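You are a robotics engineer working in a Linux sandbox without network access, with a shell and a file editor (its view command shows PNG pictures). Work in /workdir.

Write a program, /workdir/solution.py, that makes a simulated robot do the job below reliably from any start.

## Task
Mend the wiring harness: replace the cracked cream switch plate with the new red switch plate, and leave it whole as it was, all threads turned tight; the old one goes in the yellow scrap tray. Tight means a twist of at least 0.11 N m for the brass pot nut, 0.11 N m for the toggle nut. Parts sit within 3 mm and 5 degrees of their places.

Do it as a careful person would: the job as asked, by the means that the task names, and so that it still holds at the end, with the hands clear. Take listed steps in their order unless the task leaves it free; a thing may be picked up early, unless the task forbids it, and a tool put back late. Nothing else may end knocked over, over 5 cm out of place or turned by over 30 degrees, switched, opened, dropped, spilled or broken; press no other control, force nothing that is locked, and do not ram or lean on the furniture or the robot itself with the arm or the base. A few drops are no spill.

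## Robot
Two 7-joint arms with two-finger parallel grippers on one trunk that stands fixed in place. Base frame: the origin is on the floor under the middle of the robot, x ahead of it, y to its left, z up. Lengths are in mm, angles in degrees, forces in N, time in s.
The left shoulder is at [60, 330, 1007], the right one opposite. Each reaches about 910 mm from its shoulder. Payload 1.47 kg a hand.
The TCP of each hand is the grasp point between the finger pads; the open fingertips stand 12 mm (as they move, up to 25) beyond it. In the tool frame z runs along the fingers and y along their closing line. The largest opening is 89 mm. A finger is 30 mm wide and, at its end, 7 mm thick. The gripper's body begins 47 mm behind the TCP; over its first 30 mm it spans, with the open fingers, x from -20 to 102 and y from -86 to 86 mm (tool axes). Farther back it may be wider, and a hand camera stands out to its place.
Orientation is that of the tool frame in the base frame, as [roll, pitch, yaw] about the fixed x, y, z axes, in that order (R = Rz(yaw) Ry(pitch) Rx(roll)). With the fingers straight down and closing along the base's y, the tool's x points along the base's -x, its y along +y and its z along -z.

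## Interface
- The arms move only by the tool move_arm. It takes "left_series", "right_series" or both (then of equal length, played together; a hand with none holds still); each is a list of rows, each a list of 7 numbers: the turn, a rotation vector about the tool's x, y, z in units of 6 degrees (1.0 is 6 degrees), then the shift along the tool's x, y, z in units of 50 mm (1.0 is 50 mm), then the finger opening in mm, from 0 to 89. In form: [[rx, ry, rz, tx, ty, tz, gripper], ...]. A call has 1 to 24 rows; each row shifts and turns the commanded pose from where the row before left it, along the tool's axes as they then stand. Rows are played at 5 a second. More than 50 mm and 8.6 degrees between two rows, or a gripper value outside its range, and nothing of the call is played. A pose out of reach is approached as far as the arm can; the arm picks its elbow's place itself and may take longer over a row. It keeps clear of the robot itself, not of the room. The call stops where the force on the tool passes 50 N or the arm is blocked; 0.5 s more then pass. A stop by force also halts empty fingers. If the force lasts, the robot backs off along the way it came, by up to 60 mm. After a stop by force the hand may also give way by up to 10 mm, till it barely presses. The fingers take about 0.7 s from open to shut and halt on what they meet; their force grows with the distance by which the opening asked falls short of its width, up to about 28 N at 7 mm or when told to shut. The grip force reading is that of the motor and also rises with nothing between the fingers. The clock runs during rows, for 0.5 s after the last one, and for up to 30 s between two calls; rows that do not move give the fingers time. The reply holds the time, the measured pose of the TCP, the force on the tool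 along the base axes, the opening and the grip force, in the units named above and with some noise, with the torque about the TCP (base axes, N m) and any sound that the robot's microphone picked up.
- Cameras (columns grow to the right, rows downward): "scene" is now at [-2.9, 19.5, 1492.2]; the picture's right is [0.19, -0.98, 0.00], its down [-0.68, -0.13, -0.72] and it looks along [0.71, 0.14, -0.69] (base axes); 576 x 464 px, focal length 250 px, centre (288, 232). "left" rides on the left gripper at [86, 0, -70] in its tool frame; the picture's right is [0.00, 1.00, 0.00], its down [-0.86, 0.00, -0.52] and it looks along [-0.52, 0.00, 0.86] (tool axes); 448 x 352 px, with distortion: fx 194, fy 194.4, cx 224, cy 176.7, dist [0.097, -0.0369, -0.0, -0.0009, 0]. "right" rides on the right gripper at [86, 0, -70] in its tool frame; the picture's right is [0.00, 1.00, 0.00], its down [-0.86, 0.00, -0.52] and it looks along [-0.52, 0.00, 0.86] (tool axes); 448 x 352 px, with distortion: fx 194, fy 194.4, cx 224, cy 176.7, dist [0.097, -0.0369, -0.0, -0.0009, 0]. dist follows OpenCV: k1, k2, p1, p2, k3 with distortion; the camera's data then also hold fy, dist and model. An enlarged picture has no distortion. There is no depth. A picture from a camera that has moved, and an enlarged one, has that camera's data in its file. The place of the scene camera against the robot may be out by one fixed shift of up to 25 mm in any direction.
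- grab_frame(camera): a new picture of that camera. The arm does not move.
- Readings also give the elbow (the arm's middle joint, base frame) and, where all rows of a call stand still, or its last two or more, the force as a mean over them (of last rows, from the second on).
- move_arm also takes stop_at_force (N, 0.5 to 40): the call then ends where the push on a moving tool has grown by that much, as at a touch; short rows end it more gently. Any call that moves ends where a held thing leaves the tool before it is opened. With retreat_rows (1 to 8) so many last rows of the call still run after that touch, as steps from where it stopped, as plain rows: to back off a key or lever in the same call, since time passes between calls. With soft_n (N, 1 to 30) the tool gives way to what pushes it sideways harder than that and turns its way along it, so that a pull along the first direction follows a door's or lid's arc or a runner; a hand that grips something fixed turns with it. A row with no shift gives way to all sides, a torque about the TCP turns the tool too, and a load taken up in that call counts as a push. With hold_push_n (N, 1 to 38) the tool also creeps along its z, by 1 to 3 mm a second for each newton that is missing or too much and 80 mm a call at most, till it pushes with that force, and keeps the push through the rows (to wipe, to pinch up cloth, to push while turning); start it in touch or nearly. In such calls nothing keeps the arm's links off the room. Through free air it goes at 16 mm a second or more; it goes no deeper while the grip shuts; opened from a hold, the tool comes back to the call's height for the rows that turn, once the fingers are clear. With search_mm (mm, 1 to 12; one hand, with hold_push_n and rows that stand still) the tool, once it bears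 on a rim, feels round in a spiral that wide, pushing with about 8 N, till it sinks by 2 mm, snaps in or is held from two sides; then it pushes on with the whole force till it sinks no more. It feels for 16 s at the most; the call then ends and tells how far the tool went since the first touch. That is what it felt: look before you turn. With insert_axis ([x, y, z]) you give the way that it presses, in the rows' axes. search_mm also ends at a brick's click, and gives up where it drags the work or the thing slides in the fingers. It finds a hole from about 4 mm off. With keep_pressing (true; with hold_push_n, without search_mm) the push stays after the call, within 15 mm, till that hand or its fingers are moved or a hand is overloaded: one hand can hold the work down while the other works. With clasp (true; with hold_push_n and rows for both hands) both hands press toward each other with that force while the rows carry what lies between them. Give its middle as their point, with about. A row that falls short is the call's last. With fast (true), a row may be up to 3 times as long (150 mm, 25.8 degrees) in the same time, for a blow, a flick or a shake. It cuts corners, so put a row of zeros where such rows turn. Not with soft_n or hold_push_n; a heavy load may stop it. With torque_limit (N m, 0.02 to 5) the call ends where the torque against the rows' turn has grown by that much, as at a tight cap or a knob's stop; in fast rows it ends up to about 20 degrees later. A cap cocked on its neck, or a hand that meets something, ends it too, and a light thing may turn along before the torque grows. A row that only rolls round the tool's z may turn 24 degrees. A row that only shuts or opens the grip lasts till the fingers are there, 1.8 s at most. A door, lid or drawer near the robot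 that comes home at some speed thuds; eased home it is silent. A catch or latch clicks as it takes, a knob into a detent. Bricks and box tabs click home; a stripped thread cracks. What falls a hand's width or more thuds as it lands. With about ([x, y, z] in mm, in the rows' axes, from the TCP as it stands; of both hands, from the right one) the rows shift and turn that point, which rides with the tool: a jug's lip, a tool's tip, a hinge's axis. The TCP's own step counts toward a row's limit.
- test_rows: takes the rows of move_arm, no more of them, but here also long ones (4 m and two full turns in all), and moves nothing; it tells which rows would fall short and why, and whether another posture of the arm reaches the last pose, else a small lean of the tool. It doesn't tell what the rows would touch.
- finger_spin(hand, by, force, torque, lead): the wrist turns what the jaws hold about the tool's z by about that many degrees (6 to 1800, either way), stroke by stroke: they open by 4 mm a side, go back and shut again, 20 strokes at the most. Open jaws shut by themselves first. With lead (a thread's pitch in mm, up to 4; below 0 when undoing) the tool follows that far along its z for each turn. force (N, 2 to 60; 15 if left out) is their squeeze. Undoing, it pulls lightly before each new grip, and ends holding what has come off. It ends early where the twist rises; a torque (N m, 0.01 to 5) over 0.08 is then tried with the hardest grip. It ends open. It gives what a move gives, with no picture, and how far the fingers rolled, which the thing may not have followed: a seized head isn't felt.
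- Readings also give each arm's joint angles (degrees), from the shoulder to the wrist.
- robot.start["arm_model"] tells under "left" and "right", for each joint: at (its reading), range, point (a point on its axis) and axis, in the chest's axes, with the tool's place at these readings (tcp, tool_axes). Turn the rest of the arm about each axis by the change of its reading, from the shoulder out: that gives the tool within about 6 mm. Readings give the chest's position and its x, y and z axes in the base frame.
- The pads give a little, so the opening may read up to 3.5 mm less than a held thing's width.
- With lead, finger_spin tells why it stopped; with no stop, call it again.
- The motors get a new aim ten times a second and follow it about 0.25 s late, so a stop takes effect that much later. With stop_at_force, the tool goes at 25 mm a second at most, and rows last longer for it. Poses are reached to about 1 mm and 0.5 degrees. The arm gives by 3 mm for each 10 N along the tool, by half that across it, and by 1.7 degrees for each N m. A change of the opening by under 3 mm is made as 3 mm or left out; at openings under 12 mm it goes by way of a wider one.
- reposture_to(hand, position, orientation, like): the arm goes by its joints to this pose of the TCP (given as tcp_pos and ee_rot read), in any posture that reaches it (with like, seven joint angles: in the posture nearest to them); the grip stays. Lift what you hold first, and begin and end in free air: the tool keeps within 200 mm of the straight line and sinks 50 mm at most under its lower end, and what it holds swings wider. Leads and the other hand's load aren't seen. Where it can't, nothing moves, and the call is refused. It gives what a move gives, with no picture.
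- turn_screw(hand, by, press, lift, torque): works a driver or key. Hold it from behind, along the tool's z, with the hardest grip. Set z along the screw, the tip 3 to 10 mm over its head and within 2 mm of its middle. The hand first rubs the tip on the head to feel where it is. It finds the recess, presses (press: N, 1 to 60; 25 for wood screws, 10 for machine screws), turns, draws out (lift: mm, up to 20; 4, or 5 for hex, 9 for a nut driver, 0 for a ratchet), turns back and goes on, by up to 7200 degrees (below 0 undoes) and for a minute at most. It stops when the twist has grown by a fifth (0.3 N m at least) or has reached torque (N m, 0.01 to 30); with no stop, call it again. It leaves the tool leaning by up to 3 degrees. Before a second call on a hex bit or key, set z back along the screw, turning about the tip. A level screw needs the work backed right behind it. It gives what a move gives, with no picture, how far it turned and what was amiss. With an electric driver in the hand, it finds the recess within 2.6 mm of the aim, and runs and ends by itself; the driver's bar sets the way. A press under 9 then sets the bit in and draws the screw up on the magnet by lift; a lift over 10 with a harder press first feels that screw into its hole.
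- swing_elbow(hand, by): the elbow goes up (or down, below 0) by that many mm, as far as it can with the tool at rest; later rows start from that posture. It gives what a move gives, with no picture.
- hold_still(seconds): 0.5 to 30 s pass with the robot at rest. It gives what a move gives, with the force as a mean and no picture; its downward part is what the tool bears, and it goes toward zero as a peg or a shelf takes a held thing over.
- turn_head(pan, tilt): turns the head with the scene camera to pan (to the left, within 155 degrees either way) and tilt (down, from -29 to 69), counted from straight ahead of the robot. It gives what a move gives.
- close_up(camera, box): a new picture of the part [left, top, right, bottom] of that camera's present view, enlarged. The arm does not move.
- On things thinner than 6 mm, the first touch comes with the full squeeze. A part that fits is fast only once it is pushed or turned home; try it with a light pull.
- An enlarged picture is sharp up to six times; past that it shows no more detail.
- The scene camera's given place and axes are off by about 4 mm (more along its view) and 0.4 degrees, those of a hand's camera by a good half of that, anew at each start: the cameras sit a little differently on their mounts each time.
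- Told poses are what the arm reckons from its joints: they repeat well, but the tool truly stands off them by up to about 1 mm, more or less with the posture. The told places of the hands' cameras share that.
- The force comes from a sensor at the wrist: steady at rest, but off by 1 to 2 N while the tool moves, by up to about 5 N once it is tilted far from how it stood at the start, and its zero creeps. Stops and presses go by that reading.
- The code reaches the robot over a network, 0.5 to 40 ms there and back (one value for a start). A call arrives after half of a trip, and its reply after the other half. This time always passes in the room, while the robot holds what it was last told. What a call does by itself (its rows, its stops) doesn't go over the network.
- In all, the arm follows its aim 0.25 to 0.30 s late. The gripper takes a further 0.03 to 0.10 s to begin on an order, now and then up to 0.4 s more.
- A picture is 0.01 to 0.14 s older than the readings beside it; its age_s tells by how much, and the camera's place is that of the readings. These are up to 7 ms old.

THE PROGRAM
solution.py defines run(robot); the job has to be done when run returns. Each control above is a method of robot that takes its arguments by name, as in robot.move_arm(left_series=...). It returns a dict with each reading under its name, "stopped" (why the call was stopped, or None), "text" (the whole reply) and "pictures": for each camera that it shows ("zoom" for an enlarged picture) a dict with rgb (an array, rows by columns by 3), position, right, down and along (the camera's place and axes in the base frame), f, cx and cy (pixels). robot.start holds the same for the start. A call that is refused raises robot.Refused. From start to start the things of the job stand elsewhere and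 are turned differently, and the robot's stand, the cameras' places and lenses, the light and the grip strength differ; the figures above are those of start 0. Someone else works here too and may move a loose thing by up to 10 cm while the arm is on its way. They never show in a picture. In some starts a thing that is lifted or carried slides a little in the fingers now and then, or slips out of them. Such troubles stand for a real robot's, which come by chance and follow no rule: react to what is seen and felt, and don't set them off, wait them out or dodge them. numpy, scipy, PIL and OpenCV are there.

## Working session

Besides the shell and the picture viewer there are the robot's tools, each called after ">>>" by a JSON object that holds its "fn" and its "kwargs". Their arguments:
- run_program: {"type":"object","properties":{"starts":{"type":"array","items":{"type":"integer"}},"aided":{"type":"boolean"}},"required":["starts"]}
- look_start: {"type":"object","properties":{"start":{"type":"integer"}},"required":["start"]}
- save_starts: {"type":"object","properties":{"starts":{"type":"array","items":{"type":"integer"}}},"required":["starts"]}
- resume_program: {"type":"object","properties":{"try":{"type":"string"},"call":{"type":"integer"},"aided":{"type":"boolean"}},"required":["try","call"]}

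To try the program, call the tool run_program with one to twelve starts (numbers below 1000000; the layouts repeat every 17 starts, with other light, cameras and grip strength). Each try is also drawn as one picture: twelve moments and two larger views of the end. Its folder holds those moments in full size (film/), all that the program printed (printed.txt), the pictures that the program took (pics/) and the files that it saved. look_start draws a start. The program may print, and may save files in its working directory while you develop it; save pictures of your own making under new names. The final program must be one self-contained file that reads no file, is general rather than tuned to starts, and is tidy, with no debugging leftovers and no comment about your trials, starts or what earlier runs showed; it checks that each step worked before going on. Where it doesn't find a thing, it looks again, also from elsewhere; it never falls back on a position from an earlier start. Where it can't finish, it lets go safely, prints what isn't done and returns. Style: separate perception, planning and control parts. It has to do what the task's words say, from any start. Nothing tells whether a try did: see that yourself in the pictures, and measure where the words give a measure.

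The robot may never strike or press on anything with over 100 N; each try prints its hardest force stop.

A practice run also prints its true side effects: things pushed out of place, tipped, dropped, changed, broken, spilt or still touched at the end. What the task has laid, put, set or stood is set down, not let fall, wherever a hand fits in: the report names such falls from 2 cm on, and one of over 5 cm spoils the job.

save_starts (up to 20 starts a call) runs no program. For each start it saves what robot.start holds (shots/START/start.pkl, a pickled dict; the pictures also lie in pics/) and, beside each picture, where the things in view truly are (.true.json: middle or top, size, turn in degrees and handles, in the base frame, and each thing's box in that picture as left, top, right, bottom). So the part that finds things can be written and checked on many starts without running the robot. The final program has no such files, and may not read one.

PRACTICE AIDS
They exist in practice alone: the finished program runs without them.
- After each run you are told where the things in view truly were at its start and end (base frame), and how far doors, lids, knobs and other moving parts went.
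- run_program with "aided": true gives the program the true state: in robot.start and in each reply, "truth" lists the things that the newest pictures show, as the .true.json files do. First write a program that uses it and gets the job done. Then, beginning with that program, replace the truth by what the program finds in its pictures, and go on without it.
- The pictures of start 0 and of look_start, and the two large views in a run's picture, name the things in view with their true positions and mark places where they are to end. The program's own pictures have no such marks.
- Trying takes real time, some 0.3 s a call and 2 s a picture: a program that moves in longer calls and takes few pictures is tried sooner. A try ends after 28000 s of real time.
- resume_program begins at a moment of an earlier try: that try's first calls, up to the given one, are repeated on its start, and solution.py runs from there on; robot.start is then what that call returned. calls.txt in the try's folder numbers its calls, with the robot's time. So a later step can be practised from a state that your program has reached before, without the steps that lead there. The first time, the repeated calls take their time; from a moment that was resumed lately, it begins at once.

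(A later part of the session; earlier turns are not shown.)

```bash
cd /workdir; sed -n 1,330p src/42_job.py
```

```text
# ======================================================================================================
# Planning: the steps of the job
# ======================================================================================================

class Worker:
    """Moves the hand in use about the bench, looks at things with it, and keeps the layout up to date."""

    HEAD_VIEWS = ((0, 45, [144, 90, 504, 380]), (8, 40, [130, 100, 530, 422]), (-8, 50, [40, 20, 540, 423]))

    def __init__(self, robot):
        self.robot, self.layout = robot, Layout()
        self.hands = {side: Hand(robot, side) for side in SHOULDERS}
        self.hand = None
        self.load = None                    # the thing in the fingers
        self.grip = self.first_grip = None  # its pose in the tool frame: as last seen, and as it was taken
        self.lean = 0.0                     # of the tool, for setting it down
        self.felt_height = None             # of the fitted plate
        self.scene_error = np.zeros(3)

    # --- moving ---

    def stand_by(self, hand):
        """Takes a hand out of the other's way and out of the head's view."""
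        if hand.aim[2] < 1090.0:
            self.clear_height(hand)
            hand.travel(within_reach(hand.side, at(hand.aim, 1100.0), hand.aim_axes))
        hand.travel([280.0, SHOULDERS[hand.side][1] * 1.03, 1200.0], downward(HEADING[hand.side]))

    def use(self, side):
        if self.hand is not self.hands[side]:
            if self.hand:
                self.stand_by(self.hand)
            self.hand = self.hands[side]
        if not self.hand.camera.calibrated:
            self.calibrate()

    def clear_height(self, hand):
        if hand.aim[2] < self.layout.hover - 1.0:
            hand.rise(min(hand.aim[2] + 30.0, self.layout.hover), step=10.0)
            hand.travel(within_reach(hand.side, at(hand.aim, self.layout.hover), hand.aim_axes, 3.0))

    def go(self, position, axes, opening=None, exact=False):
        """Goes up to a safe height, across, and carefully down to a pose."""
        hand = self.hand
        if np.linalg.norm((position - hand.aim)[:2]) > 25.0 or np.linalg.norm(turn_vector(axes.T @ hand.aim_axes)) > 15:
            self.clear_height(hand)
            above = at(position, max(position[2], self.layout.hover))
            hand.travel(within_reach(hand.side, above, axes, 3.0), axes, opening)
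        other_opening = lambda: opening is not None and abs(opening - hand.aim_opening) > 1.0
        if position[2] < min(hand.aim[2], self.layout.hover) - 3.0:
            if other_opening():
                hand.set_fingers(opening)
            if hand.move(position, axes, step=5.0, stop_at_force=5.0):
                raise Fault("something is in the way")
        if exact or other_opening() or hand.misses(position, axes, 1.5, 1.0):
            hand.travel(position, axes, opening, exact=exact)

    def go_near(self, position, axes, opening=None):
        self.go(within_reach(self.hand.side, position, axes, 5.0), axes, opening)

    def tool_for(self, pose):
        """The tool's pose that brings the load to a pose."""
        return pose.carrying(self.grip.inverse())

    def let_go(self, extra=9.0):
        """Opens the fingers where the load is."""
        load, self.load = self.load, None
        load.pose = self.hand.pose.carrying(self.grip)
        self.hand.set_fingers(load.width + extra)

    # --- looking ---

    def look(self, points, at_load=False):
        """A picture from the hand in use. On request it also measures how the load lies in the fingers."""
        hand, load = self.hand, self.load
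        if at_load:
            points = np.vstack([points, surroundings(load.shape, hand.pose.carrying(self.grip), 6.0)])
        view = hand.camera.look(hand.pose, hand.opening, points)
        if at_load:
            match = held_pose(view, load.shape, self.first_grip, isinstance(load, Part))
            if match.quality < 0.5:
                raise Fault(f"the {load.name} is not seen in the fingers")
            self.grip = match.pose
        if load:
            view.hide(load.shape.placed(view.tool.carrying(self.grip)))
        return view

    def survey(self):
        """Maps the bench with the head's camera, from other angles too if a thing is not found."""
        layout = self.layout
        for hand in self.hands.values():
            self.stand_by(hand)
        for pan, tilt, window in self.HEAD_VIEWS:
            self.robot.turn_head(pan=pan, tilt=tilt)
            bench = BenchMap(View(self.robot.close_up(camera="scene", box=window)["pictures"]["zoom"]))
            found = {"holder": bench.holder(layout.holder_outline),
                     "tray": bench.tray(),
                     "new plate": bench.new_plate()}
            if all(found.values()):
                break
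        return bench, {name: Pose(pose.pos - self.scene_error, pose.axes) for name, pose in found.items() if pose}

    def find_again(self, name, height):
        """Where the head's camera sees a thing that is no longer where it was."""
        found = self.survey()[1]
        if name not in found:
            raise Fault(f"the {name} is not to be seen")
        return Pose(at(found[name].pos, self.layout.bench + height), found[name].axes)

    def get_bearings(self):
        """Finds everything roughly with the head, then the holder exactly with a hand."""
        layout = self.layout
        bench, found = self.survey()
        if len(found) < 3:
            raise Fault("the holder, the tray and the new plate are not all to be seen")
        layout.holder = found["holder"]
        self.use(layout.side_for(layout.holder.pos))
        self.scene_error = found["holder"].pos - layout.holder.pos
        layout.tray = Pose(at(found["tray"].pos - self.scene_error, layout.bench), found["tray"].axes)
        plate = Pose(at(found["new plate"].pos - self.scene_error, layout.bench + REST_HEIGHT), found["new plate"].axes)
        behind = -np.sign(plate.local(layout.holder.pos)[1])
        layout.new_plate.pose, layout.rest = plate, plate.nudged([0, REST_OFFSET * behind, -REST_HEIGHT, 0, 0, 0])
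        board = bench.peg_board()
        if board:
            self.find_peg_board(Pose(at(board.pos - self.scene_error, layout.bench + BOARD_HEIGHT), board.axes))
        seen_height = layout.bench + self.scene_error[2]
        layout.spots = bench.view.at_height(bench.points.reshape(-1, 3), seen_height) - self.scene_error
        known = (layout.things() + TRAY.placed(layout.tray)).placed(Pose(self.scene_error))
        layout.room, layout.covered = bench.floor_plan(found["holder"], known)

    def find_peg_board(self, rough):
        """Its pegs are in the way of the fingers, and look like parts."""
        layout = self.layout
        self.go_near(at(rough.pos, layout.hover + 25.0), downward(HEADING[self.hand.side]), WIDE_OPEN)
        match = find_oblong(self.look(surroundings(BOARD, rough, 12.0)), BOARD, PEGS, [rough], 12.0, [3, 3, 0, 0, 0, 2])
        layout.board = match.pose if match.quality > 0.5 else None

    def view_holder(self, axes, reach):
        layout = self.layout
        self.go_near(layout.holder.pos + 86.0 * UP, axes, None if self.load else WIDE_OPEN)
        view = self.look(surroundings(BASE + PLATE, layout.holder, reach))
        poses = [layout.holder.turned(yaw) for yaw in ((0,) if reach < 15 else (0, -4, 4))]
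        leeway = [3, 3, 0 if self.hand.camera.calibrated else 6, 0, 0, 2]
        return view, find_oblong(view, layout.holder_outline, layout.posts_shape(), poses, reach, leeway)

    def find_holder(self):
        layout = self.layout
        for reach, afresh in ((12.0, False), (48.0, False), (48.0, True)):
            if afresh:
                layout.holder = self.find_again("holder", PLATE_HEIGHT)
            view, match = self.view_holder(layout.along_holder(self.hand.side), reach)
            if match.quality > 0.7:
                layout.holder = match.pose
                return view
        raise Fault("the holder is not to be seen")

    def calibrate(self):
        """Measures how the camera sits on the hand: sideways by a half turn over the holder, in height by a touch."""
        layout, hand = self.layout, self.hand
        self.find_holder()
        sightings = [self.view_holder(layout.along_holder(hand.side) @ yawed(roll), 14.0) for roll in (180.0, 0.0)]
        if min(match.quality for _, match in sightings) < 0.7:
            raise Fault("the holder is not seen well")
        layout.holder = hand.camera.calibrate([(view, match.pose) for view, match in sightings],
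                                              layout.holder_outline + layout.posts_shape())
        if self.felt_height is None:
            top = layout.seat(layout.knobs[1]) + KNOB.height * UP
            self.go(top + (tip_length(0.0) + 14.0) * UP, hand.aim_axes, 0.0)
            if not hand.descend(hand.aim[2] - 26.0, slow=26.0):
                raise Fault("the knob is not where it was seen")
            self.felt_height = hand.tip[2] - KNOB.seat - KNOB.height
            hand.rise(hand.aim[2] + 9.0)
        hand.camera.correct_height(layout.holder.pos[2], self.felt_height)
        layout.holder = Pose(at(layout.holder.pos, self.felt_height), layout.holder.axes)

    def sight_post(self, post, opening=None):
        """Looks at a post from close by, with the load if there is one, and corrects the holder's place."""
        layout = self.layout
        for again in (False, True):
            if again:
                self.find_holder()
            axes, mark = layout.along_holder(self.hand.side), layout.mark_of(post)
            self.go_near(at(layout.holder.place(post.frame.pos) - 10.0 * axes[:, 0], layout.hover), axes, opening)
            view = self.look(surroundings(mark, layout.holder, 9.0), at_load=bool(self.load))
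            match = search(view, mark, [layout.holder], 4.0, 0.6, [1, 1, 0, 0, 0, 0])
            if match.quality > 0.55:
                layout.holder = match.pose
                return
        raise Fault("the post is not to be seen")

    def sight_holder_past_plate(self):
        """Corrects the holder's place from beside it, keeping the plate in the fingers level."""
        layout, shape = self.layout, BASE + self.layout.posts_shape()
        for reach, height, afresh in ((5.0, 10.0, False), (48.0, 50.0, False), (48.0, 50.0, True)):
            if afresh:
                layout.holder = self.find_again("holder", PLATE_HEIGHT)
            tool, across = self.tool_for(layout.holder), layout.holder.axes[:, 1]
            aside = across * np.sign(across @ (SHOULDERS[self.hand.side] - tool.pos))
            self.go_near(at(tool.pos + 42.0 * aside - 55.0 * tool.axes[:, 2], layout.hover + height), tool.axes)
            view = self.look(surroundings(BASE + PLATE, layout.holder, reach), at_load=True)
            poses = [layout.holder.turned(yaw) for yaw in ((0,) if reach < 15 else (0, -4, 4))]
            match = search(view, shape, poses, reach, 1.0 if reach < 15 else 2.0, [1, 1, 0, 0, 0, 0.5])
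            if match.quality > 0.5:
                layout.holder = match.pose
                return
        raise Fault("the holder is not seen beside the new plate")

    def sight_stems(self):
        """Corrects the holder's place by the two nearest stems, which stand through the plate in the fingers."""
        layout, hand = self.layout, self.hand
        eye = layout.holder.local(hand.pose.place(hand.camera.mount.pos))
        stems = sum((post.stem.placed(post.frame) for post in POSTS if post.x * eye[0] >= 0), Shape())
        view = hand.camera.look(hand.pose, hand.opening, surroundings(stems, layout.holder, 8.0))
        match = search(view, stems, [layout.holder], 2.0, 0.4, [0.7, 0.7, 0, 0, 0, 0.3])
        if match.quality > 0.45:
            layout.holder = match.pose

    def sight_part(self, part):
        """Looks from close above whether a loose part lies upright where it is thought to, and corrects its place."""
        layout, position = self.layout, part.pose.pos
        self.use(layout.side_for(position, layout.seat(part)))
        near_holder = np.all(np.abs(layout.holder.local(position)[:2]) < [135.0, 90.0])
        axes = downward(heading_of(layout.way_round(self.hand.side, part).axes))
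        self.go_near(at(position, layout.hover if near_holder else position[2] + 60.0), axes, part.width + 10.0)
        view = self.look(surroundings(part.shape, part.pose, 14.0))
        match = search(view, part.kind.face, [Pose(position)], 12.0, 1.0, [2, 2, 2, 0, 0, 0])
        seen = match.quality > 0.68 and layout.may_lie_at(part, match.pose.pos)
        if seen:
            part.pose = match.pose
        return seen

    def sweep_for(self, part):
        """Looks in wider and wider rings round a part's last place. Yields the lines of sight to its look-alikes."""
        layout, kind = self.layout, part.kind
        tiles = sorted(itertools.product((0, -150, 150), (0, -130, 130, -260, 260)), key=np.linalg.norm)
        for tile, turned in [(tiles[0], turned) for turned in (0, 90, -90)] + [(tile, 0) for tile in tiles[1:]]:
            middle = at(part.pose.pos[:2] + tile, layout.bench + kind.height / 2)
            self.use(layout.side_for(middle))
            axes = downward(HEADING[self.hand.side] + turned)
            self.go_near(at(middle - 55.0 * axes[:, 0], layout.hover + 25.0), axes, WIDE_OPEN)
            view = self.look(surroundings(part.shape, Pose(middle), 85.0))
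            view.hide(layout.pegs, margin=1.5)
            poses = [pose for height in (3.0, 36.0) for pose in kind.poses_about(middle + height * UP)]
            lines = [layout.places_in_line(view, kind.middle(match.pose))
                     for match in look_alikes(view, part.shape, poses, 90.0, 2.0) if match.quality > 0.38]
            yield from [line for line in lines if not layout.meets_other_part(part, line)][:3]

    def examine(self, part, line):
        """Looks from two sides at something that lies on a line of sight, and matches a part to it."""
        layout, views, middle = self.layout, [], line.mean(axis=0)
        self.use(layout.side_for(middle, layout.seat(part)))
        for heading in layout.view_headings(self.hand.side, middle):
            self.go_near(at(middle, layout.hover), downward(heading), WIDE_OPEN)
            views.append(self.look(np.vstack([surroundings(part.shape, Pose(end), 12.0) for end in line[[0, -1]]])))
            views[-1].hide(layout.pegs, margin=1.5)
        return locate_part(views, part.kind, line, part.pose.axes[:, 2])

    def find_part(self, part):
        """Finds a loose part where it was put, or else at any tilt round there. A fair match waits for a better one."""
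        if not part.tumbled and part.upright and self.sight_part(part):
            return
        matches = []
        for count, line in enumerate(self.sweep_for(part)):
            match = self.examine(part, line)
            foot = part.kind.foot(match.pose)
            if self.layout.may_lie_at(part, foot):
                failures = sum(np.linalg.norm((tool.pos - foot)[:2]) < 18.0 for tool in part.blocked)
                matches = ranked(matches + [Match(match.pose, match.quality - 0.015 * failures)])
            if matches and matches[0].quality > max(0.43, 0.58 - 0.04 * count):
                part.pose, part.tumbled = matches[0].pose, False
                return
        raise Fault(f"the {part.name} is not to be found")

    def sight_plate(self, plate, reach, spread):
        """Looks whether a plate lies level near where it is thought to, and corrects its place."""
        side = self.hand.side
        axes = downward(HEADING[side] + wrap(plate.pose.yaw - HEADING[side], 180.0))
        self.go_near(at(plate.pose.pos, self.layout.hover + 10.0), axes, WIDE_OPEN)
        view = self.look(surroundings(PLATE, plate.pose, reach))
        poses = plate_poses(plate.pose.pos, plate.pose.yaw + np.arange(-spread, spread + 1, 4))
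        match = find_oblong(view, PLATE, HOLES, poses, reach, [3, 3, 5, 0.5, 1, 2])
        if match.quality > 0.65:
            plate.pose = match.pose
        return match.quality > 0.65

    def search_plate(self, plate):
        """Looks widely round a plate's last place from two sides, which together tell how it lies."""
        layout, views = self.layout, []
        middle = at(plate.pose.pos, layout.bench)
        self.use(layout.side_for(middle))
        for turned in (-35.0, 35.0):
            axes = downward(HEADING[self.hand.side] + turned)
            self.go_near(at(middle - 30.0 * axes[:, 0], layout.hover + 60.0), axes, WIDE_OPEN)
            views.append(self.look(surroundings(PLATE, Pose(middle, plate.pose.axes), 110.0)))
        for view in views:
            rough = spot_plate(view, middle, plate.pose.yaw, is_red=plate is layout.new_plate)
            match = rough and locate_plate(views, rough, [view.at_height(rough.pos, layout.bench + height)
                                                          for height in np.arange(1.0, 74.0, 3.0)])
            if match and match.quality > 0.55:
                plate.pose, plate.tumbled = match.pose, match.pose.tilt > 8.0
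                return True
        return False

    def find_plate(self, plate):
        """Finds a plate where it was last seen, or at any tilt round there, or else with the head."""
        if plate.fitted:
            self.find_holder()
            plate.pose = self.layout.holder
        elif not (not plate.tumbled and self.sight_plate(plate, 14.0, 4) or self.search_plate(plate)):
            if plate is self.layout.new_plate:
                plate.pose = self.find_again("new plate", REST_HEIGHT)
            if not self.sight_plate(plate, 30.0, 8):
                raise Fault(f"the {plate.name} is not to be found")

    def find_tray(self, axes):
        layout = self.layout
        for reach, afresh in ((20.0, False), (20.0, True)):
            if afresh:
                layout.tray = self.find_again("tray", 0.0)
            self.go_near(at(layout.tray.pos, layout.hover + 15.0), axes)
            view = self.look(surroundings(TRAY, layout.tray, reach), at_load=bool(self.load))
            match = search(view, TRAY, [layout.tray.turned(yaw) for yaw in (0, -3, 3)], reach, 2.0, [3, 3, 0, 0, 0, 2])
            if match.quality > 0.55:
                layout.tray = match.pose
                return view
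        raise Fault("the tray is not to be seen")
```

```bash
cd /workdir; sed -n 330,640p src/42_job.py
```

```text
class Job(Worker):
    """The steps of the job. Each can be begun again from wherever a fault has left things."""

    TRIES = 10

    def __init__(self, robot):
        super().__init__(robot)
        self.faults = 0     # in the step at hand

    def steps(self):
        layout = self.layout
        steps = [("find the things", self.get_bearings, ())]
        steps += [(f"take off a {part.name}", self.take_off, (part,)) for part in layout.parts]
        steps += [("lay the old plate in the tray", self.scrap_old_plate, ())]
        steps += [("fit the new plate", self.fit_new_plate, ())]
        steps += [(f"put back a {part.name}", self.put_back, (part,))
                  for part in layout.washers + layout.nuts + layout.knobs]
        return steps

    def run(self):
        steps = self.steps()
        while steps and self.attempt(*steps[0]):
            steps.pop(0)
        self.attempt("withdraw", self.withdraw, ())
        print("Not done: " + "; ".join(name for name, _, _ in steps) if steps else "Done.")

    def attempt(self, name, step, arguments):
        self.faults = 0
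        while self.faults < self.TRIES:
            try:
                if self.faults:
                    self.regroup()
                step(*arguments)
                return True
            except Exception as fault:      # a refused picture or a failed computation is met like any fault
                print(f"{name}: {fault}")
                self.faults += 1
        return False

    def regroup(self):
        """After a fault: frees the fingers unless they still carry something, and goes up."""
        hand, load = self.hand, self.load
        if load and hand.set_fingers(0.0) < load.width / 2:
            load.pose, load.tumbled = hand.pose.carrying(self.grip), True
            self.load = None
        if hand:
            if not self.load:
                hand.set_fingers(hand.opening + 8.0)
            self.clear_height(hand)

    def withdraw(self):
        if self.hand:
            self.regroup()
            if self.load:
                try:
                    self.set_aside()
                except Fault:
                    self.hand.descend(self.layout.bench)
                    self.let_go()
            self.stand_by(self.hand)

    # --- small parts ---

    def carry(self, load, grip):
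        load.fitted, load.blocked = False, []
        self.load, self.grip, self.first_grip = load, grip, grip
        self.lean = max(round(lean_of(self.hand.aim_axes)), 0.0)

    def take_hold(self, part, pose):
        """Notes that the fingers have a part, which they have centred between them, and lifts it clear."""
        tool = self.hand.pose
        axes = pose.axes if pose.tilt > 10.0 else yawed(heading_of(tool.axes))
        middle = tool.place(tool.local(part.kind.middle(pose)) * [1, 0, 1])
        self.carry(part, Pose(middle - part.kind.height / 2 * axes[:, 2], axes).seen_from(tool))
        self.hand.lift(min(self.hand.aim[2] + 30.0, self.layout.hover), force=8.0)

    def pick(self, part, pose, tool):
        """Takes a part by its sides, with the fingertips just over what it lies on or leans against.

        After each failure a shallower grip is risked: if it does not hold, it shakes the part into another place.
        """
        hand, shortfall = self.hand, 0.8 + 0.7 * len(part.blocked)
        part.blocked.append(tool)
        self.go(at(tool.pos, min(hand.aim[2], tool.pos[2] + 37.0)), tool.axes, part.width + 10.0, exact=True)
        if hand.descend(tool.pos[2] - 3.5):
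            if (part.kind.middle(pose) - hand.tip) @ hand.axes[:, 2] > shortfall:
                raise Fault(f"the fingers do not get down round the {part.name}")
            if hand.pos[2] - tool.pos[2] < 2.8:
                pose = pose.raised(hand.pos[2] - tool.pos[2])
            hand.rise(hand.aim[2] + 0.9)
        hand.grip(part.width)
        self.take_hold(part, pose)

    def pick_loose(self, part):
        """Takes a loose part upright. One that lies tilted or far off is first set down anew."""
        for _ in range(6):
            self.find_part(part)
            tool = self.layout.way_round(self.hand.side, part)
            self.pick(part, part.pose, tool)
            lean = round(lean_of(tool.axes))
            if part.upright and not lean and abs(self.grip.pos[0]) < 9.0:
                return
            if lean == TIP_OVER_FROM:
                self.lean = TIP_OVER_TO
            self.set_aside()
        raise Fault(f"the {part.name} does not come to lie upright")

    def grip_knob(self, knob):
        hand, seat = self.hand, self.layout.seat(knob)
        hand.travel(at(seat, hand.aim[2]), exact=True)
        if hand.rise(seat[2] + 2.0 + tip_length(knob.width), step=4.0, stop_at_force=4.0):
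            raise Fault("the fingers do not get down round the knob")
        hand.grip(knob.width)

    def pull_knob(self, knob):
        self.grip_knob(knob)
        self.hand.rise(self.hand.aim[2] + 6.0, step=3.0)
        self.take_hold(knob, Pose(self.layout.seat(knob) + 6.0 * UP))

    def take_off(self, part):
        layout = self.layout
        if part.fitted:
            self.use(layout.side_for(layout.seat(part)))
            self.sight_post(part.post, part.width + 10.0)
            if part.kind is KNOB:
                self.pull_knob(part)
            elif part.kind is WASHER:
                seat = Pose(layout.seat(part))
                self.pick(part, seat, Pose(seat.pos + tip_length(part.width + 10.0) * UP, self.hand.aim_axes))
            else:
                NutDriver(self.hand, part.kind, layout.seat(part), -1).undo()
                self.take_hold(part, Pose(layout.thread_start(part)))
        elif self.load is not part:
            self.pick_loose(part)
        self.set_aside()
        if not self.sight_part(part):
            raise Fault(f"the {part.name} does not lie where it was put")

    def set_aside(self):
        """Sets the load down on a free spot of the bench."""
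        layout, hand, load = self.layout, self.hand, self.load
        spot = layout.free_spot(hand.side, load)
        axes = layout.way_down(hand.side, load, spot, self.lean)
        corners = self.grip.place(load.shape.corners) @ axes.T
        fingertips = box((-15.0, 15.0), (0.0,), (tip_length(load.width),)) @ axes.T
        level = spot[2] - np.vstack([corners, fingertips])[:, 2].min()
        self.go(at(spot - corners.mean(axis=0), level + 25.0), axes)
        if not hand.descend(level - 4.0, slow=10.0) or hand.pos[2] > level + max(7.0, np.ptp(corners[:, 2]) - 2.0):
            layout.rule_out(spot, 15.0)
            raise Fault("the bench is not bare there")
        hand.rise(hand.aim[2] + 0.4)
        self.let_go()
        load.tumbled = load.pose.tilt > 40.0
        load.pose = Pose(at(spot, layout.bench), load.pose.axes if load.tumbled else yawed(load.pose.yaw))
        hand.rise(hand.aim[2] + 30.0, step=10.0)

    def lower_to(self, pose):
        """Brings the load straight down to a pose over its post."""
        hand, tool = self.hand, self.tool_for(pose)
        hand.travel(at(tool.pos, hand.aim[2]), tool.axes, exact=True)
        if hand.descend(tool.pos[2], slow=0.0):
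            raise Fault(f"the {self.load.name} does not pass over its post")

    def lower_onto_post(self, target, slack):
        """Lowers the load the last stretch to its target, feeling for the way where it stops on a rim.

        Returns how far above the target it stays.
        """
        hand, tool = self.hand, self.tool_for(target)
        hand.home_in(tool, self.grip.pos)
        hand.descend(tool.pos[2] - 2.5, slow=30.0)
        if hand.pos[2] - tool.pos[2] > slack:
            hand.feel_into_place(2.0 + self.faults % 2)
        return hand.pos[2] - tool.pos[2]

    def put_onto_post(self, part):
        layout, post = self.layout, part.post
        if self.load is not part:
            self.pick_loose(part)
        if layout.margin(self.hand.side, layout.seat(part)) < 3.0 or self.faults == 3:
            self.set_aside()
            self.pick_loose(part)
        self.sight_post(post)
        if part.kind.pitch:
            target, entry, slack = layout.thread_start(part), 0.0, 3.0
        else:
            target, entry, slack = layout.seat(part), (post.top if part.kind is KNOB else post.thread_top), 4.5
            entry -= part.kind.seat
        target = Pose(target, yawed(heading_of(self.hand.aim_axes)))
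        self.lower_to(target.raised(entry + 3.0))
        if self.lower_onto_post(target, slack) > slack:
            raise Fault(f"the {part.name} does not go onto its post")
        self.let_go()
        part.fitted = True

    def put_back(self, part):
        layout = self.layout
        if not part.fitted:
            self.put_onto_post(part)
        else:
            self.use(layout.side_for(layout.seat(part)))
            self.sight_post(part.post, part.width + 10.0)
        if part.kind is KNOB:
            self.press_knob(part)
        elif part.kind.pitch:
            driver = NutDriver(self.hand, part.kind, layout.seat(part), 1)
            driver.start()
            print(f"{part.name}: tight with {driver.run_down():.2f} N m")
        self.clear_height(self.hand)

    def press_knob(self, knob):
        """Presses a knob home with the shut fingertips."""
        hand, top = self.hand, self.layout.seat(knob) + KNOB.height * UP
        self.clear_height(hand)
        self.go(at(top, self.layout.hover + 3.0), self.layout.along_holder(hand.side), exact=True)
        hand.set_fingers(0.0)
        level = top[2] + tip_length(0.0)
        if not hand.descend(level - 4.0, slow=14.0):
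            knob.fitted = False
            raise Fault("the knob is not on its shaft")
        hand.sounds = ""
        for force in (20.0, 25.0, 30.0):
            hand.rise(level - force, step=0.1 + force / 24, stop_at_force=force)
            hand.set_pose(at(top, level + 4.0), hand.aim_axes)
            if "snap" in hand.sounds:
                return
        hand.rise(level + 8.0)
        hand.set_fingers(knob.width + 10.0)
        self.grip_knob(knob)
        if not hand.resists_pull():
            raise Fault("the knob does not snap home")
        hand.set_fingers(knob.width + 10.0)

    # --- plates ---

    def pick_plate(self, plate, targets):
        """Takes a plate by its long edges, in a way that also reaches one of the target poses."""
        layout = self.layout
        side, grip = choose_plate_grip(plate.pose, targets, layout.hover, self.hand.side)
        self.use(side)
        hand, tool = self.hand, plate_tool(plate.pose, grip)
        self.go(tool.pos + 25.0 * UP, tool.axes, PLATE_WIDTH + 10.0)
        view = self.look(surroundings(PLATE, plate.pose, 6.0))
        shape, level = PLATE + (layout.posts_shape() if plate.fitted else HOLES), layout.lying_level(plate.pose)
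        match = search(view, shape, [plate.pose, level], 6.0, 1.0, [2, 2, 1, 0.2, 0.3, 1])
        if match.quality < 0.55:
            raise Fault(f"the {plate.name} is no longer where it was")
        plate.pose = steadied(view, shape, match, level).pose
        tool = plate_tool(plate.pose, grip)
        hand.travel(at(tool.pos, hand.aim[2]), tool.axes, exact=True)
        if hand.descend(tool.pos[2], slow=9.0):
            if hand.pos[2] > tool.pos[2] + 8.5:
                raise Fault(f"the fingers do not get down round the {plate.name}")
            hand.rise(hand.aim[2] + 0.4)
        hand.grip(PLATE_WIDTH)
        grip = plate.pose.seen_from(hand.pose)
        hand.lift(hand.aim[2] + 12.0, force=8.0)
        self.carry(plate, grip)
        hand.lift(layout.hover + 10.0, force=8.0)

    def scrap_old_plate(self):
        """One that has slipped into the tray is laid down anew, unless the fingers cannot get at it there."""
        layout, plate = self.layout, self.layout.old_plate
        places = lambda: [layout.tray.raised(TRAY_FLOOR + PLATE_THICKNESS).turned(end) for end in (0, 180)]
        if self.load is not plate:
            self.find_plate(plate)
            if self.faults > 1 and layout.in_tray(plate):
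                return
            self.pick_plate(plate, places())
        hand = self.hand
        best_tool = lambda: max(map(self.tool_for, places()), key=lambda tool: ease_of(hand.side, tool, layout.hover))
        self.find_tray(best_tool().axes)
        tool = best_tool()
        self.go(tool.pos + 40.0 * UP, tool.axes)
        if not hand.descend(tool.pos[2] - 3.0, slow=14.0) or hand.pos[2] > tool.pos[2] + 16.0:
            raise Fault("the old plate does not get down into the tray")
        hand.rise(hand.aim[2] + 0.4)
        self.let_go(8.0)
        plate.pose = Pose(at(plate.pose.pos, layout.bench + TRAY_FLOOR + PLATE_THICKNESS), plate.pose.axes)
        self.clear_height(hand)
        self.find_plate(plate)
        if not layout.in_tray(plate):
            raise Fault("the old plate does not lie in the tray")

    def fit_new_plate(self):
        layout, plate = self.layout, self.layout.new_plate
        if self.load is not plate:
            self.find_plate(plate)
            self.pick_plate(plate, [layout.holder])
        hand, entry = self.hand, MIDDLE_POT.thread_top + PLATE_THICKNESS
        self.sight_holder_past_plate()
        self.lower_to(layout.holder.raised(entry + 3.0))
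        self.sight_stems()
        if self.lower_onto_post(layout.holder, slack=6.0) > entry - 1.5:
            raise Fault("the new plate does not go onto its posts")
        self.let_go(8.0)
        self.clear_height(hand)
        self.find_plate(plate)
        corners = layout.holder.local(plate.pose.place(PLATE.corners))
        if np.any(np.abs(corners).max(axis=0) > np.abs(PLATE.corners).max(axis=0) + 2.5):
            raise Fault("the new plate does not lie flat on the holder")
        plate.fitted = True


def run(robot):
    Job(robot).run()
```

```bash
cd /workdir; cat dev/lib.py dev/hook.py dev/hook2.py dev/fitp.py; cat /tmp/a37.py; ls runs | tr '\n' ' '
```

```text
import pickle,glob,sys,json,time
for _f in sorted(glob.glob('/workdir/src/[012]*.py')): exec(open(_f).read())
np.set_printoptions(precision=2,suppress=True,linewidth=200)
def load(f):
    p=pickle.load(open(f,'rb'));v=View(p);v.p=p
    if 'tcp' in p: v.tool=Pose(np.array(p['tcp'],float),Rotation.from_euler('xyz',p['rpy'],degrees=True).as_matrix())
    return v
def draw(v,items,sc=2,text=''):
    im=cv2.resize(v.rgb[...,::-1].astype(np.uint8),None,fx=sc,fy=sc,interpolation=cv2.INTER_CUBIC)
    for shape,pose in items:
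        _,px,_=v.edge_lines(shape,pose,5/sc+2)
        for p,s in zip(px,v.shows(px)): cv2.circle(im,tuple(int(x) for x in np.clip(((p+.5)*sc-.5)*16,-1e5,1e5)),12,(0,255,0) if s else (255,0,255),-1,cv2.LINE_AA,4)
    cv2.putText(im,text,(3,14),0,0.45,(0,255,255),1)
    return im
def sheet(ims,cols,out='/tmp/m.png'):
    h=max(i.shape[0] for i in ims);w=max(i.shape[1] for i in ims);M=np.zeros(((len(ims)+cols-1)//cols*h,cols*w,3),np.uint8)
    for k,i in enumerate(ims): M[k//cols*h:k//cols*h+i.shape[0],k%cols*w:k%cols*w+i.shape[1]]=i
    cv2.imwrite(out,M)
HS={0:(590,-10),3:(590,-10),1:(440,-10),2:(540,-110),5:(540,-110),8:(540,-110),4:(490,-60),6:(640,-60),7:(490,-110),16:(490,-110),9:(640,-10),10:(540,-60),11:(590,-60),12:(540,-10),13:(440,-110),14:(590,-160),15:(490,40)}
def calib(vs,sh,H):
    ms=[fit(v,sh,best_of(scan(v,sh,[H],8,1)).pose,[3,3,3,.3,.3,1]).pose for v in vs]
    H0=Pose(np.mean([m.pos for m in ms],axis=0),ms[0].axes)
    H0=Pose(H0.pos,yawed(H0.yaw))
    s0=np.mean([v.tool.local(m.pos)-v.tool.local(H0.pos) for v,m in zip(vs,ms)],axis=0)*[1,1,0]
    def split(c): return H0.nudged([*c[:3],0,0,c[3]]),Pose(s0).nudged([c[4],c[5],0,*c[6:]])
    def poses(c):
        h,s=split(c);return [v.tool.carrying(s).carrying(h.seen_from(v.tool)) for v in vs]
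    c=align(vs,sh,poses,[3,3,3,1,3,3,.3,.3,.2],4)
    return split(c)
def corrected(v,shift):
    v.eye=v.tool.carrying(v.eye.seen_from(v.tool).seen_from(shift));return v
import re,os
def loadc(d,n):
    v=load('%s/p%04d.pkl'%(d,n));e=pickle.load(open('%s/e%04d.pkl'%(d,n),'rb'))
    v.eye=Pose(*e['eye'])
    if e['tool']: v.tool=Pose(*e['tool'])
    v.free=np.unpackbits(e['free'])[:v.free.size].reshape(v.free.shape)
    v.n=n;v.d=d
    return v
def sees(d,who):
    out=[];n=None
    for ln in open(d+'/log.txt'):
        m=re.match(r'(\d+) pic',ln)
        if m: n=int(m[1])
        m=re.match(r'  SEE (\w+) (\w+) \[([^\]]*)\] yaw (\S+) \[([^\]]*)\] q(\S+)',ln)
        if m and m[1]==who: out.append((n,np.array(m[3].split(),float),float(m[4]),float(m[6])))
    return out
def truth_near(v,p,r=12):
    c=[t for t in v.p['truth'] or [] if 'centre' in t and np.linalg.norm(np.array(t['centre'][:2])-p[:2])<r and any(k in t['name'] for k in('knob','nut','washer'))]
    return c
def fitc(v,c,r,z):
    x=np.array([c[0],c[1],r])
    for w in (5,4,2.5,2,2):
        a=np.linspace(0,2*np.pi,120,endpoint=False)
        f=lambda x:v.project(np.c_[x[0]+x[2]*np.cos(a),x[1]+x[2]*np.sin(a),np.full(120,z)])
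        px=f(x);t=unit(np.roll(px,-1,0)-np.roll(px,1,0));nm=t[:,::-1]*[1,-1]
        o=v.nearest_edges(px,nm,w);ok=np.isfinite(o)
        J=np.stack([((f(x+0.01*e)-px)*nm).sum(1)/.01 for e in np.eye(3)],1)
        s=np.zeros(3)
        for _ in range(5):
            W=1/(1+((o[ok]-J[ok]@s)/(0.4*w))**2)
            s=np.linalg.lstsq(J[ok]*W[:,None],o[ok]*W,rcond=None)[0]
        x=x+s
    return x
KINDS={k.name:k for k in (KNOB,WASHER,POT_NUT,TOGGLE_NUT)}
def loadl(f):
    d=pickle.load(open(f,'rb'));vs=[]
    for w in d['views']:
        v=View(dict(rgb=w['rgb'],position=w['eye'][0],right=w['eye'][1][:,0],down=w['eye'][1][:,1],along=w['eye'][1][:,2],f=w['f'],cx=w['c'][0]+.5,cy=w['c'][1]+.5))
        v.free=np.unpackbits(w['free'])[:v.free.size].reshape(v.free.shape);vs.append(v)
    kind=KINDS[d['kind']];key={'knob':'knob','washer':'washer','brass pot nut':'pot nut','toggle nut':'toggle nut'}[kind.name]
    T=[t for t in d['truth'] if 'centre' in t and key in t['name'] and np.linalg.norm((np.array(t['centre'])-d['foot'])[:2])<26]
    return vs,kind,d['foot'],(T[0] if T else None)
def crop(v,items,c,half=24,size=200,text=''):
    px=v.project(np.array(c,float));w=half/v.pixel_size(np.array(c,float));s=size/(2*w)
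    M=np.array([[s,0,size/2-s*px[0]],[0,s,size/2-s*px[1]]])
    im=cv2.warpAffine(v.rgb[...,::-1].astype(np.uint8),M,(size,size),flags=cv2.INTER_CUBIC)
    for sh,pose in items:
        for q in v.edge_lines(sh,pose,5/s)[1]:
            q=M@[*q,1];cv2.circle(im,(int(q[0]*16),int(q[1]*16)),8,(0,255,0),-1,cv2.LINE_AA,4)
    cv2.putText(im,text,(2,12),0,0.4,(0,0,255),1);return im

import builtins,time,pickle,os
np.set_printoptions(precision=2,suppress=True,linewidth=200)
_log=open('log.txt','w')
def log(*a): builtins.print(*a,file=_log,flush=True)
def short(r,names=('knob','nut','washer','switch plate','holder','tray','rest','peg')):
    return ' '.join('%s%s/%d/%d'%(t['name'].split()[-2][:3]+t['name'].split()[-1][:3],[int(v) for v in t['centre']],t.get('yaw',0),t.get('tilt',0)) for t in r.get('truth',[]) if any(n in t['name'] for n in names) and 'centre' in t).replace(', ',',')
class Spy:
    def __init__(s,robot):
        s._r=robot;s.start=robot.start;s.Refused=robot.Refused;s.n=0;s.seen=set();s.last=robot.start;s.truth=robot.start.get('truth');s.side='right';s.k=0
    def __getattr__(s,name):
        f=getattr(s._r,name)
        def call(**kw):
            r=f(**kw);s.n+=1
            if 'truth' in r:s.truth=r['truth']
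            if 'clock' in r:
                s.last=r
                h=kw.get('hand') or ('left' if 'left_series' in kw else 'right')
                o={k:v for k,v in kw.items() if 'series' not in k and k not in('hand','position','orientation','like','insert_axis')}
                n=len(kw.get(h+'_series',[]))
                log('%d %s%s %s t%.0f'%(s.n,h[0],n or ' '+name,o or '',r['clock']),r[h+'_tcp_pos'],r[h+'_ee_rot'],'j7',r[h+'_joint angles'][6],'F',r[h+'_force'],'Tz',r[h+'_wrist_torque'][2],'op',r[h+'_opening'],r[h+'_finger_force'])
                for ln in r['text'].split('\n'):
                    if not ln.startswith(('clock','left_','right_','chest','head pan','left joints','right joints')): log('     >>',ln[:150].replace('the force on the tool changed by as much as was asked','touch').split('; the commanded')[0])
            for c,p in r.get('pictures',{}).items():
                s.k+=1
                h=kw.get('camera','scene')
                L=s.last
                pickle.dump(dict(p,camera=h,truth=r.get('truth'),call=s.n,**({'tcp':L[h+'_tcp_pos'],'rpy':L[h+'_ee_rot'],'op':L[h+'_opening']} if h!='scene' else {})),open('p%04d.pkl'%s.n,'wb'))
                log('%d pic %s'%(s.n,h))
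            now=set(short(r).split())
            if now-s.seen: log('     TRUTH',' '.join(sorted(now-s.seen)))
            s.seen=now|{x for x in s.seen if x[:6] not in {y[:6] for y in now}} if now else s.seen
            return r
        return call
def thing(robot,name): return [t for t in robot.truth if t['name']==name]
def snap(a,P,width):
    d=a.axes.T@(np.array(P)-a.pos)-[86,0,-70];z=d@[-.515,0,.857]
    u,v=224+194*d[1]/z,176.7+194*(d@[-.857,0,-.515])/z
    w=min(448,max(75,width*194/z));h=w*352/448
    u=min(max(u,w/2),448-w/2);v=min(max(v,h/2),352-h/2)
    return a.robot.close_up(camera=a.side,box=[u-w/2,v-h/2,u+w/2,v+h/2])
def guarded(f):
    def run(robot):
        import traceback
        try: return f(Spy(robot))
        except Exception as e:
            log(traceback.format_exc()); builtins.print('EXC',repr(e)[:200],traceback.extract_tb(e.__traceback__)[1].lineno)
    return run

# ---- dev instrumentation ----
def _wrap_vision():
    g=globals();depth=[0]
    def inst(name):
        f=g[name]
        def w(view,*a,**k):
            depth[0]+=1
            try: m=f(view,*a,**k)
            finally: depth[0]-=1
            if depth[0]==0:
                p=m.pose;tv=turn_vector(p.axes@yawed(-p.yaw)) if name!='held_pose' else turn_vector(downward(0)@p.axes)
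                log('  SEE',sys._getframe(1).f_code.co_name,name,p.pos,'yaw %.1f'%p.yaw,tv,'q%.2f'%m.quality)
                sh=a[0]+a[1] if name=='find_oblong' else a[0]
                P=view.tool.carrying(p) if name=='held_pose' else p
                if not hasattr(view,'im'): view.im=np.ascontiguousarray(view.rgb[...,::-1].astype(np.uint8))
                _,px,_=view.edge_lines(sh,P,5)
                for q,s in zip(px,view.shows(px)):
                    if np.abs(q).max()<2000: cv2.circle(view.im,(int(q[0]*16),int(q[1]*16)),8,(0,255,0) if s else (255,0,255),-1,cv2.LINE_AA,4)
                view.txt=getattr(view,'txt',0)+1
                cv2.putText(view.im,'%d %s q%.2f'%(SPY[0].n,sys._getframe(1).f_code.co_name,m.quality),(3,14*view.txt),0,0.45,(0,255,255),1)
                cv2.imwrite('v%04d.jpg'%SPY[0].n,view.im)
                pickle.dump(dict(eye=(view.eye.pos,view.eye.axes),tool=(view.tool.pos,view.tool.axes) if hasattr(view,'tool') else None,free=np.packbits(view.free)),open('e%04d.pkl'%SPY[0].n,'wb'))
            return m
        g[name]=w
    for n in ('search','find_oblong','held_pose'): inst(n)
import sys
SPY=[None]
_wrap_vision()
_lp=locate_part
def locate_part(views,kind,line,last):
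    m=_lp(views,kind,line,last);foot=line[0];mid=m.pose.place(kind.height/2*UP)
    log('  LOC',SPY[0].n,kind.name,mid,'tilt %.0f dir %.0f q%.2f'%(m.pose.tilt,bearing(m.pose.axes[:,2]),m.quality))
    ims=[]
    for v in views:
        im=np.ascontiguousarray(v.rgb[...,::-1].astype(np.uint8))
        for q in v.edge_lines(kind.shape,m.pose,5)[1]: cv2.circle(im,(int(q[0]*16),int(q[1]*16)),8,(0,255,0),-1,cv2.LINE_AA,4)
        ims.append(im)
    im=np.hstack(ims);cv2.putText(im,'%d q%.2f t%.0f'%(SPY[0].n,m.quality,m.pose.tilt),(3,14),0,0.5,(0,255,255),1);cv2.imwrite('l%04d.jpg'%SPY[0].n,im)
    pickle.dump(dict(views=[dict(rgb=v.rgb.astype(np.uint8),eye=(v.eye.pos,v.eye.axes),f=v.focal,c=v.centre,free=np.packbits(v.free)) for v in views],kind=kind.name,foot=foot,line=line,last=last,truth=SPY[0].truth),open('l%04d.pkl'%SPY[0].n,'wb'))
    return m
_la=look_alikes
def look_alikes(view,shape,poses,reach,step,**k):
    t=time.time();ms=_la(view,shape,poses,reach,step,**k)
    log('  ALIKE',SPY[0].n,'%.0fs'%(time.time()-t),' '.join('%s/%d/%.2f'%(m.pose.pos.astype(int),m.pose.tilt,m.quality) for m in ms[:6]))
    pickle.dump(dict(eye=(view.eye.pos,view.eye.axes),tool=None,free=np.packbits(view.free),mid=poses[0].pos),open('e%04d.pkl'%SPY[0].n,'wb'))
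    return ms
_print=print
def print(*a):
    e=sys.exc_info()[1]
    if e is not None and not isinstance(e,Fault): import traceback;log(traceback.format_exc())
    log('PRINT',SPY[0].n,*a);_print(SPY[0].n,*a)
_attempt=Job.attempt
def attempt(self,name,step,args):
    log('STEP',SPY[0].n,name);return _attempt(self,name,step,args)
Job.attempt=attempt
_run=run
@guarded
def run(robot):
    SPY[0]=robot
    _run(robot);_print('clock',robot.last['clock'])

# ---- dev: only fit the new plate ----
def steps(job):
    L=job.layout;job.felt_height=944.0
    for k,p in enumerate(L.parts): p.fitted=False;p.pose=Pose(np.array([600.+50*(k%3),-400-50*(k//3),900]))
    L.old_plate.fitted=False;L.old_plate.pose=Pose(np.array([2000.,0,900]))
    return [("find",job.get_bearings,()),("use",job.use,("left",)),("fit",job.fit_new_plate,())]
Job.steps=steps;Job.TRIES=3;Job.withdraw=lambda job:None
__name__='x'
exec(open('/workdir/dev/lay.py').read())
np.set_printoptions(precision=2)
d='/workdir/runs/041_start37/pics/'
def pic(k):
    f=glob.glob(d+'%03d_*.json'%k)[0];p=json.load(open(f));p['rgb']=cv2.imread(f[:-4]+'png')[...,::-1];return View(p)
print(sorted(os.path.basename(f) for f in glob.glob(d+'3[3-9]*.png')))
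fr=pic(0) if 0 else None
p=json.load(open(d+'000_left.json'));print({k:v for k,v in p.items()})
import pickle
q=pickle.load(open('/workdir/runs/042_start37/p0042.pkl','rb'));tool=Pose(np.array(q['tcp']),Rotation.from_euler('xyz',q['rpy'],degrees=True).as_matrix());mount=View(q).eye.seen_from(tool);print(mount.pos)
L=Layout()
for p_ in L.parts:p_.fitted=False
shape=BASE+L.posts_shape();ims=[]
for k in (383,394,403,407,420,428,436,444,453,461,469,478):
    v=pic(k);v.tool=v.eye.carrying(mount.inverse());v.hide(gripper_shape(38 if k>383 else 48).placed(v.tool))
    if k==383:
        m=search(v,PLATE+HOLES,[Pose(np.array([708,18,917.]),yawed(86))],6,1,[2,2,3,0.2,0.3,1]);print(k,v.tool.pos,m.pose.pos,m.pose.yaw,m.quality);continue
    g=plate_grip(180,45);g=max((plate_grip(e,45) for e in (0,180)),key=lambda g:v.tool.carrying(g).axes[1,0])
    st=v.tool.carrying(g)
    m=search(v,PLATE+HOLES,[st],8,0.7,[2,2,3,2,3,1]);h=held_pose(v,PLATE+HOLES,g,False)
    print(k,'tool',v.tool.pos,'free',m.pose.pos,'%.1f'%m.pose.yaw,turn_vector(m.pose.axes@yawed(-m.pose.yaw))[:2],'q%.2f'%m.quality,'held',v.tool.carrying(h.pose).pos,'%.1f q%.2f'%(v.tool.carrying(h.pose).yaw,h.quality),end=' ')
    if k!=407: v.hide((PLATE).placed(m.pose))
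    H=Pose(np.array([589,-10,944.]),yawed(90));sh=shape if k!=407 else sum((p.stem.placed(p.frame) for p in POSTS[:2]),Shape())
    m2=search(v,sh,[H],5,1,[1,1,0,0,0,.5]);print('holder',m2.pose.pos,'%.1f q%.2f'%(m2.pose.yaw,m2.quality))
    im=cv2.resize(v.rgb[...,::-1].astype(np.uint8),None,fx=2,fy=2,interpolation=cv2.INTER_CUBIC)
    for s,P in((PLATE+HOLES,v.tool.carrying(h.pose)),(sh,m2.pose)):
        for q in v.edge_lines(s,P,3)[1]: cv2.circle(im,(int((q[0]*2+.5)*16),int((q[1]*2+.5)*16)),12,(0,255,0),-1,cv2.LINE_AA,4)
    ims.append(im[:,200:700])
cv2.imwrite('/tmp/m.png',np.hstack([ims[0],ims[2],ims[4]]))
002_start1 003_start0 004_start0 005_start0 006_start0 007_start0 008_start1 008_start2 008_start3 008_start4 008_start5 008_start7 009_start0 010_start12 011_start10 011_start12 011_start16 011_start4 012_start10 012_start12 012_start16 012_start4 013_start12 014_start12 015_start12 016_start12 017_start12 018_start12 019_start12 020_start12 021_start1 021_start11 021_start13 021_start14 021_start15 021_start3 021_start6 021_start9 022_start13 022_start3 022_start6 022_start9 023_start12 023_start4 023_start6 023_start9 024_start12 024_start17 024_start18 024_start19 024_start20 024_start4 024_start6 024_start9 025_start17 025_start18 025_start19 025_start21 025_start22 025_start23 025_start24 025_start9 026_start0 026_start1 026_start2 026_start6 027_start0 027_start1 027_start2 027_start6 028_start25 028_start26 028_start27 028_start28 029_start26 029_start28 029_start29 029_start30 030_start29 031_start29 032_start29 033_start29 034_start29 035_start29 036_start29 037_start0 038_start1 038_start12 038_start4 038_start9 039_start4 040_start9 041_start31 041_start32 041_start33 041_start34 041_start35 041_start36 041_start37 041_start43 042_start37 
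```

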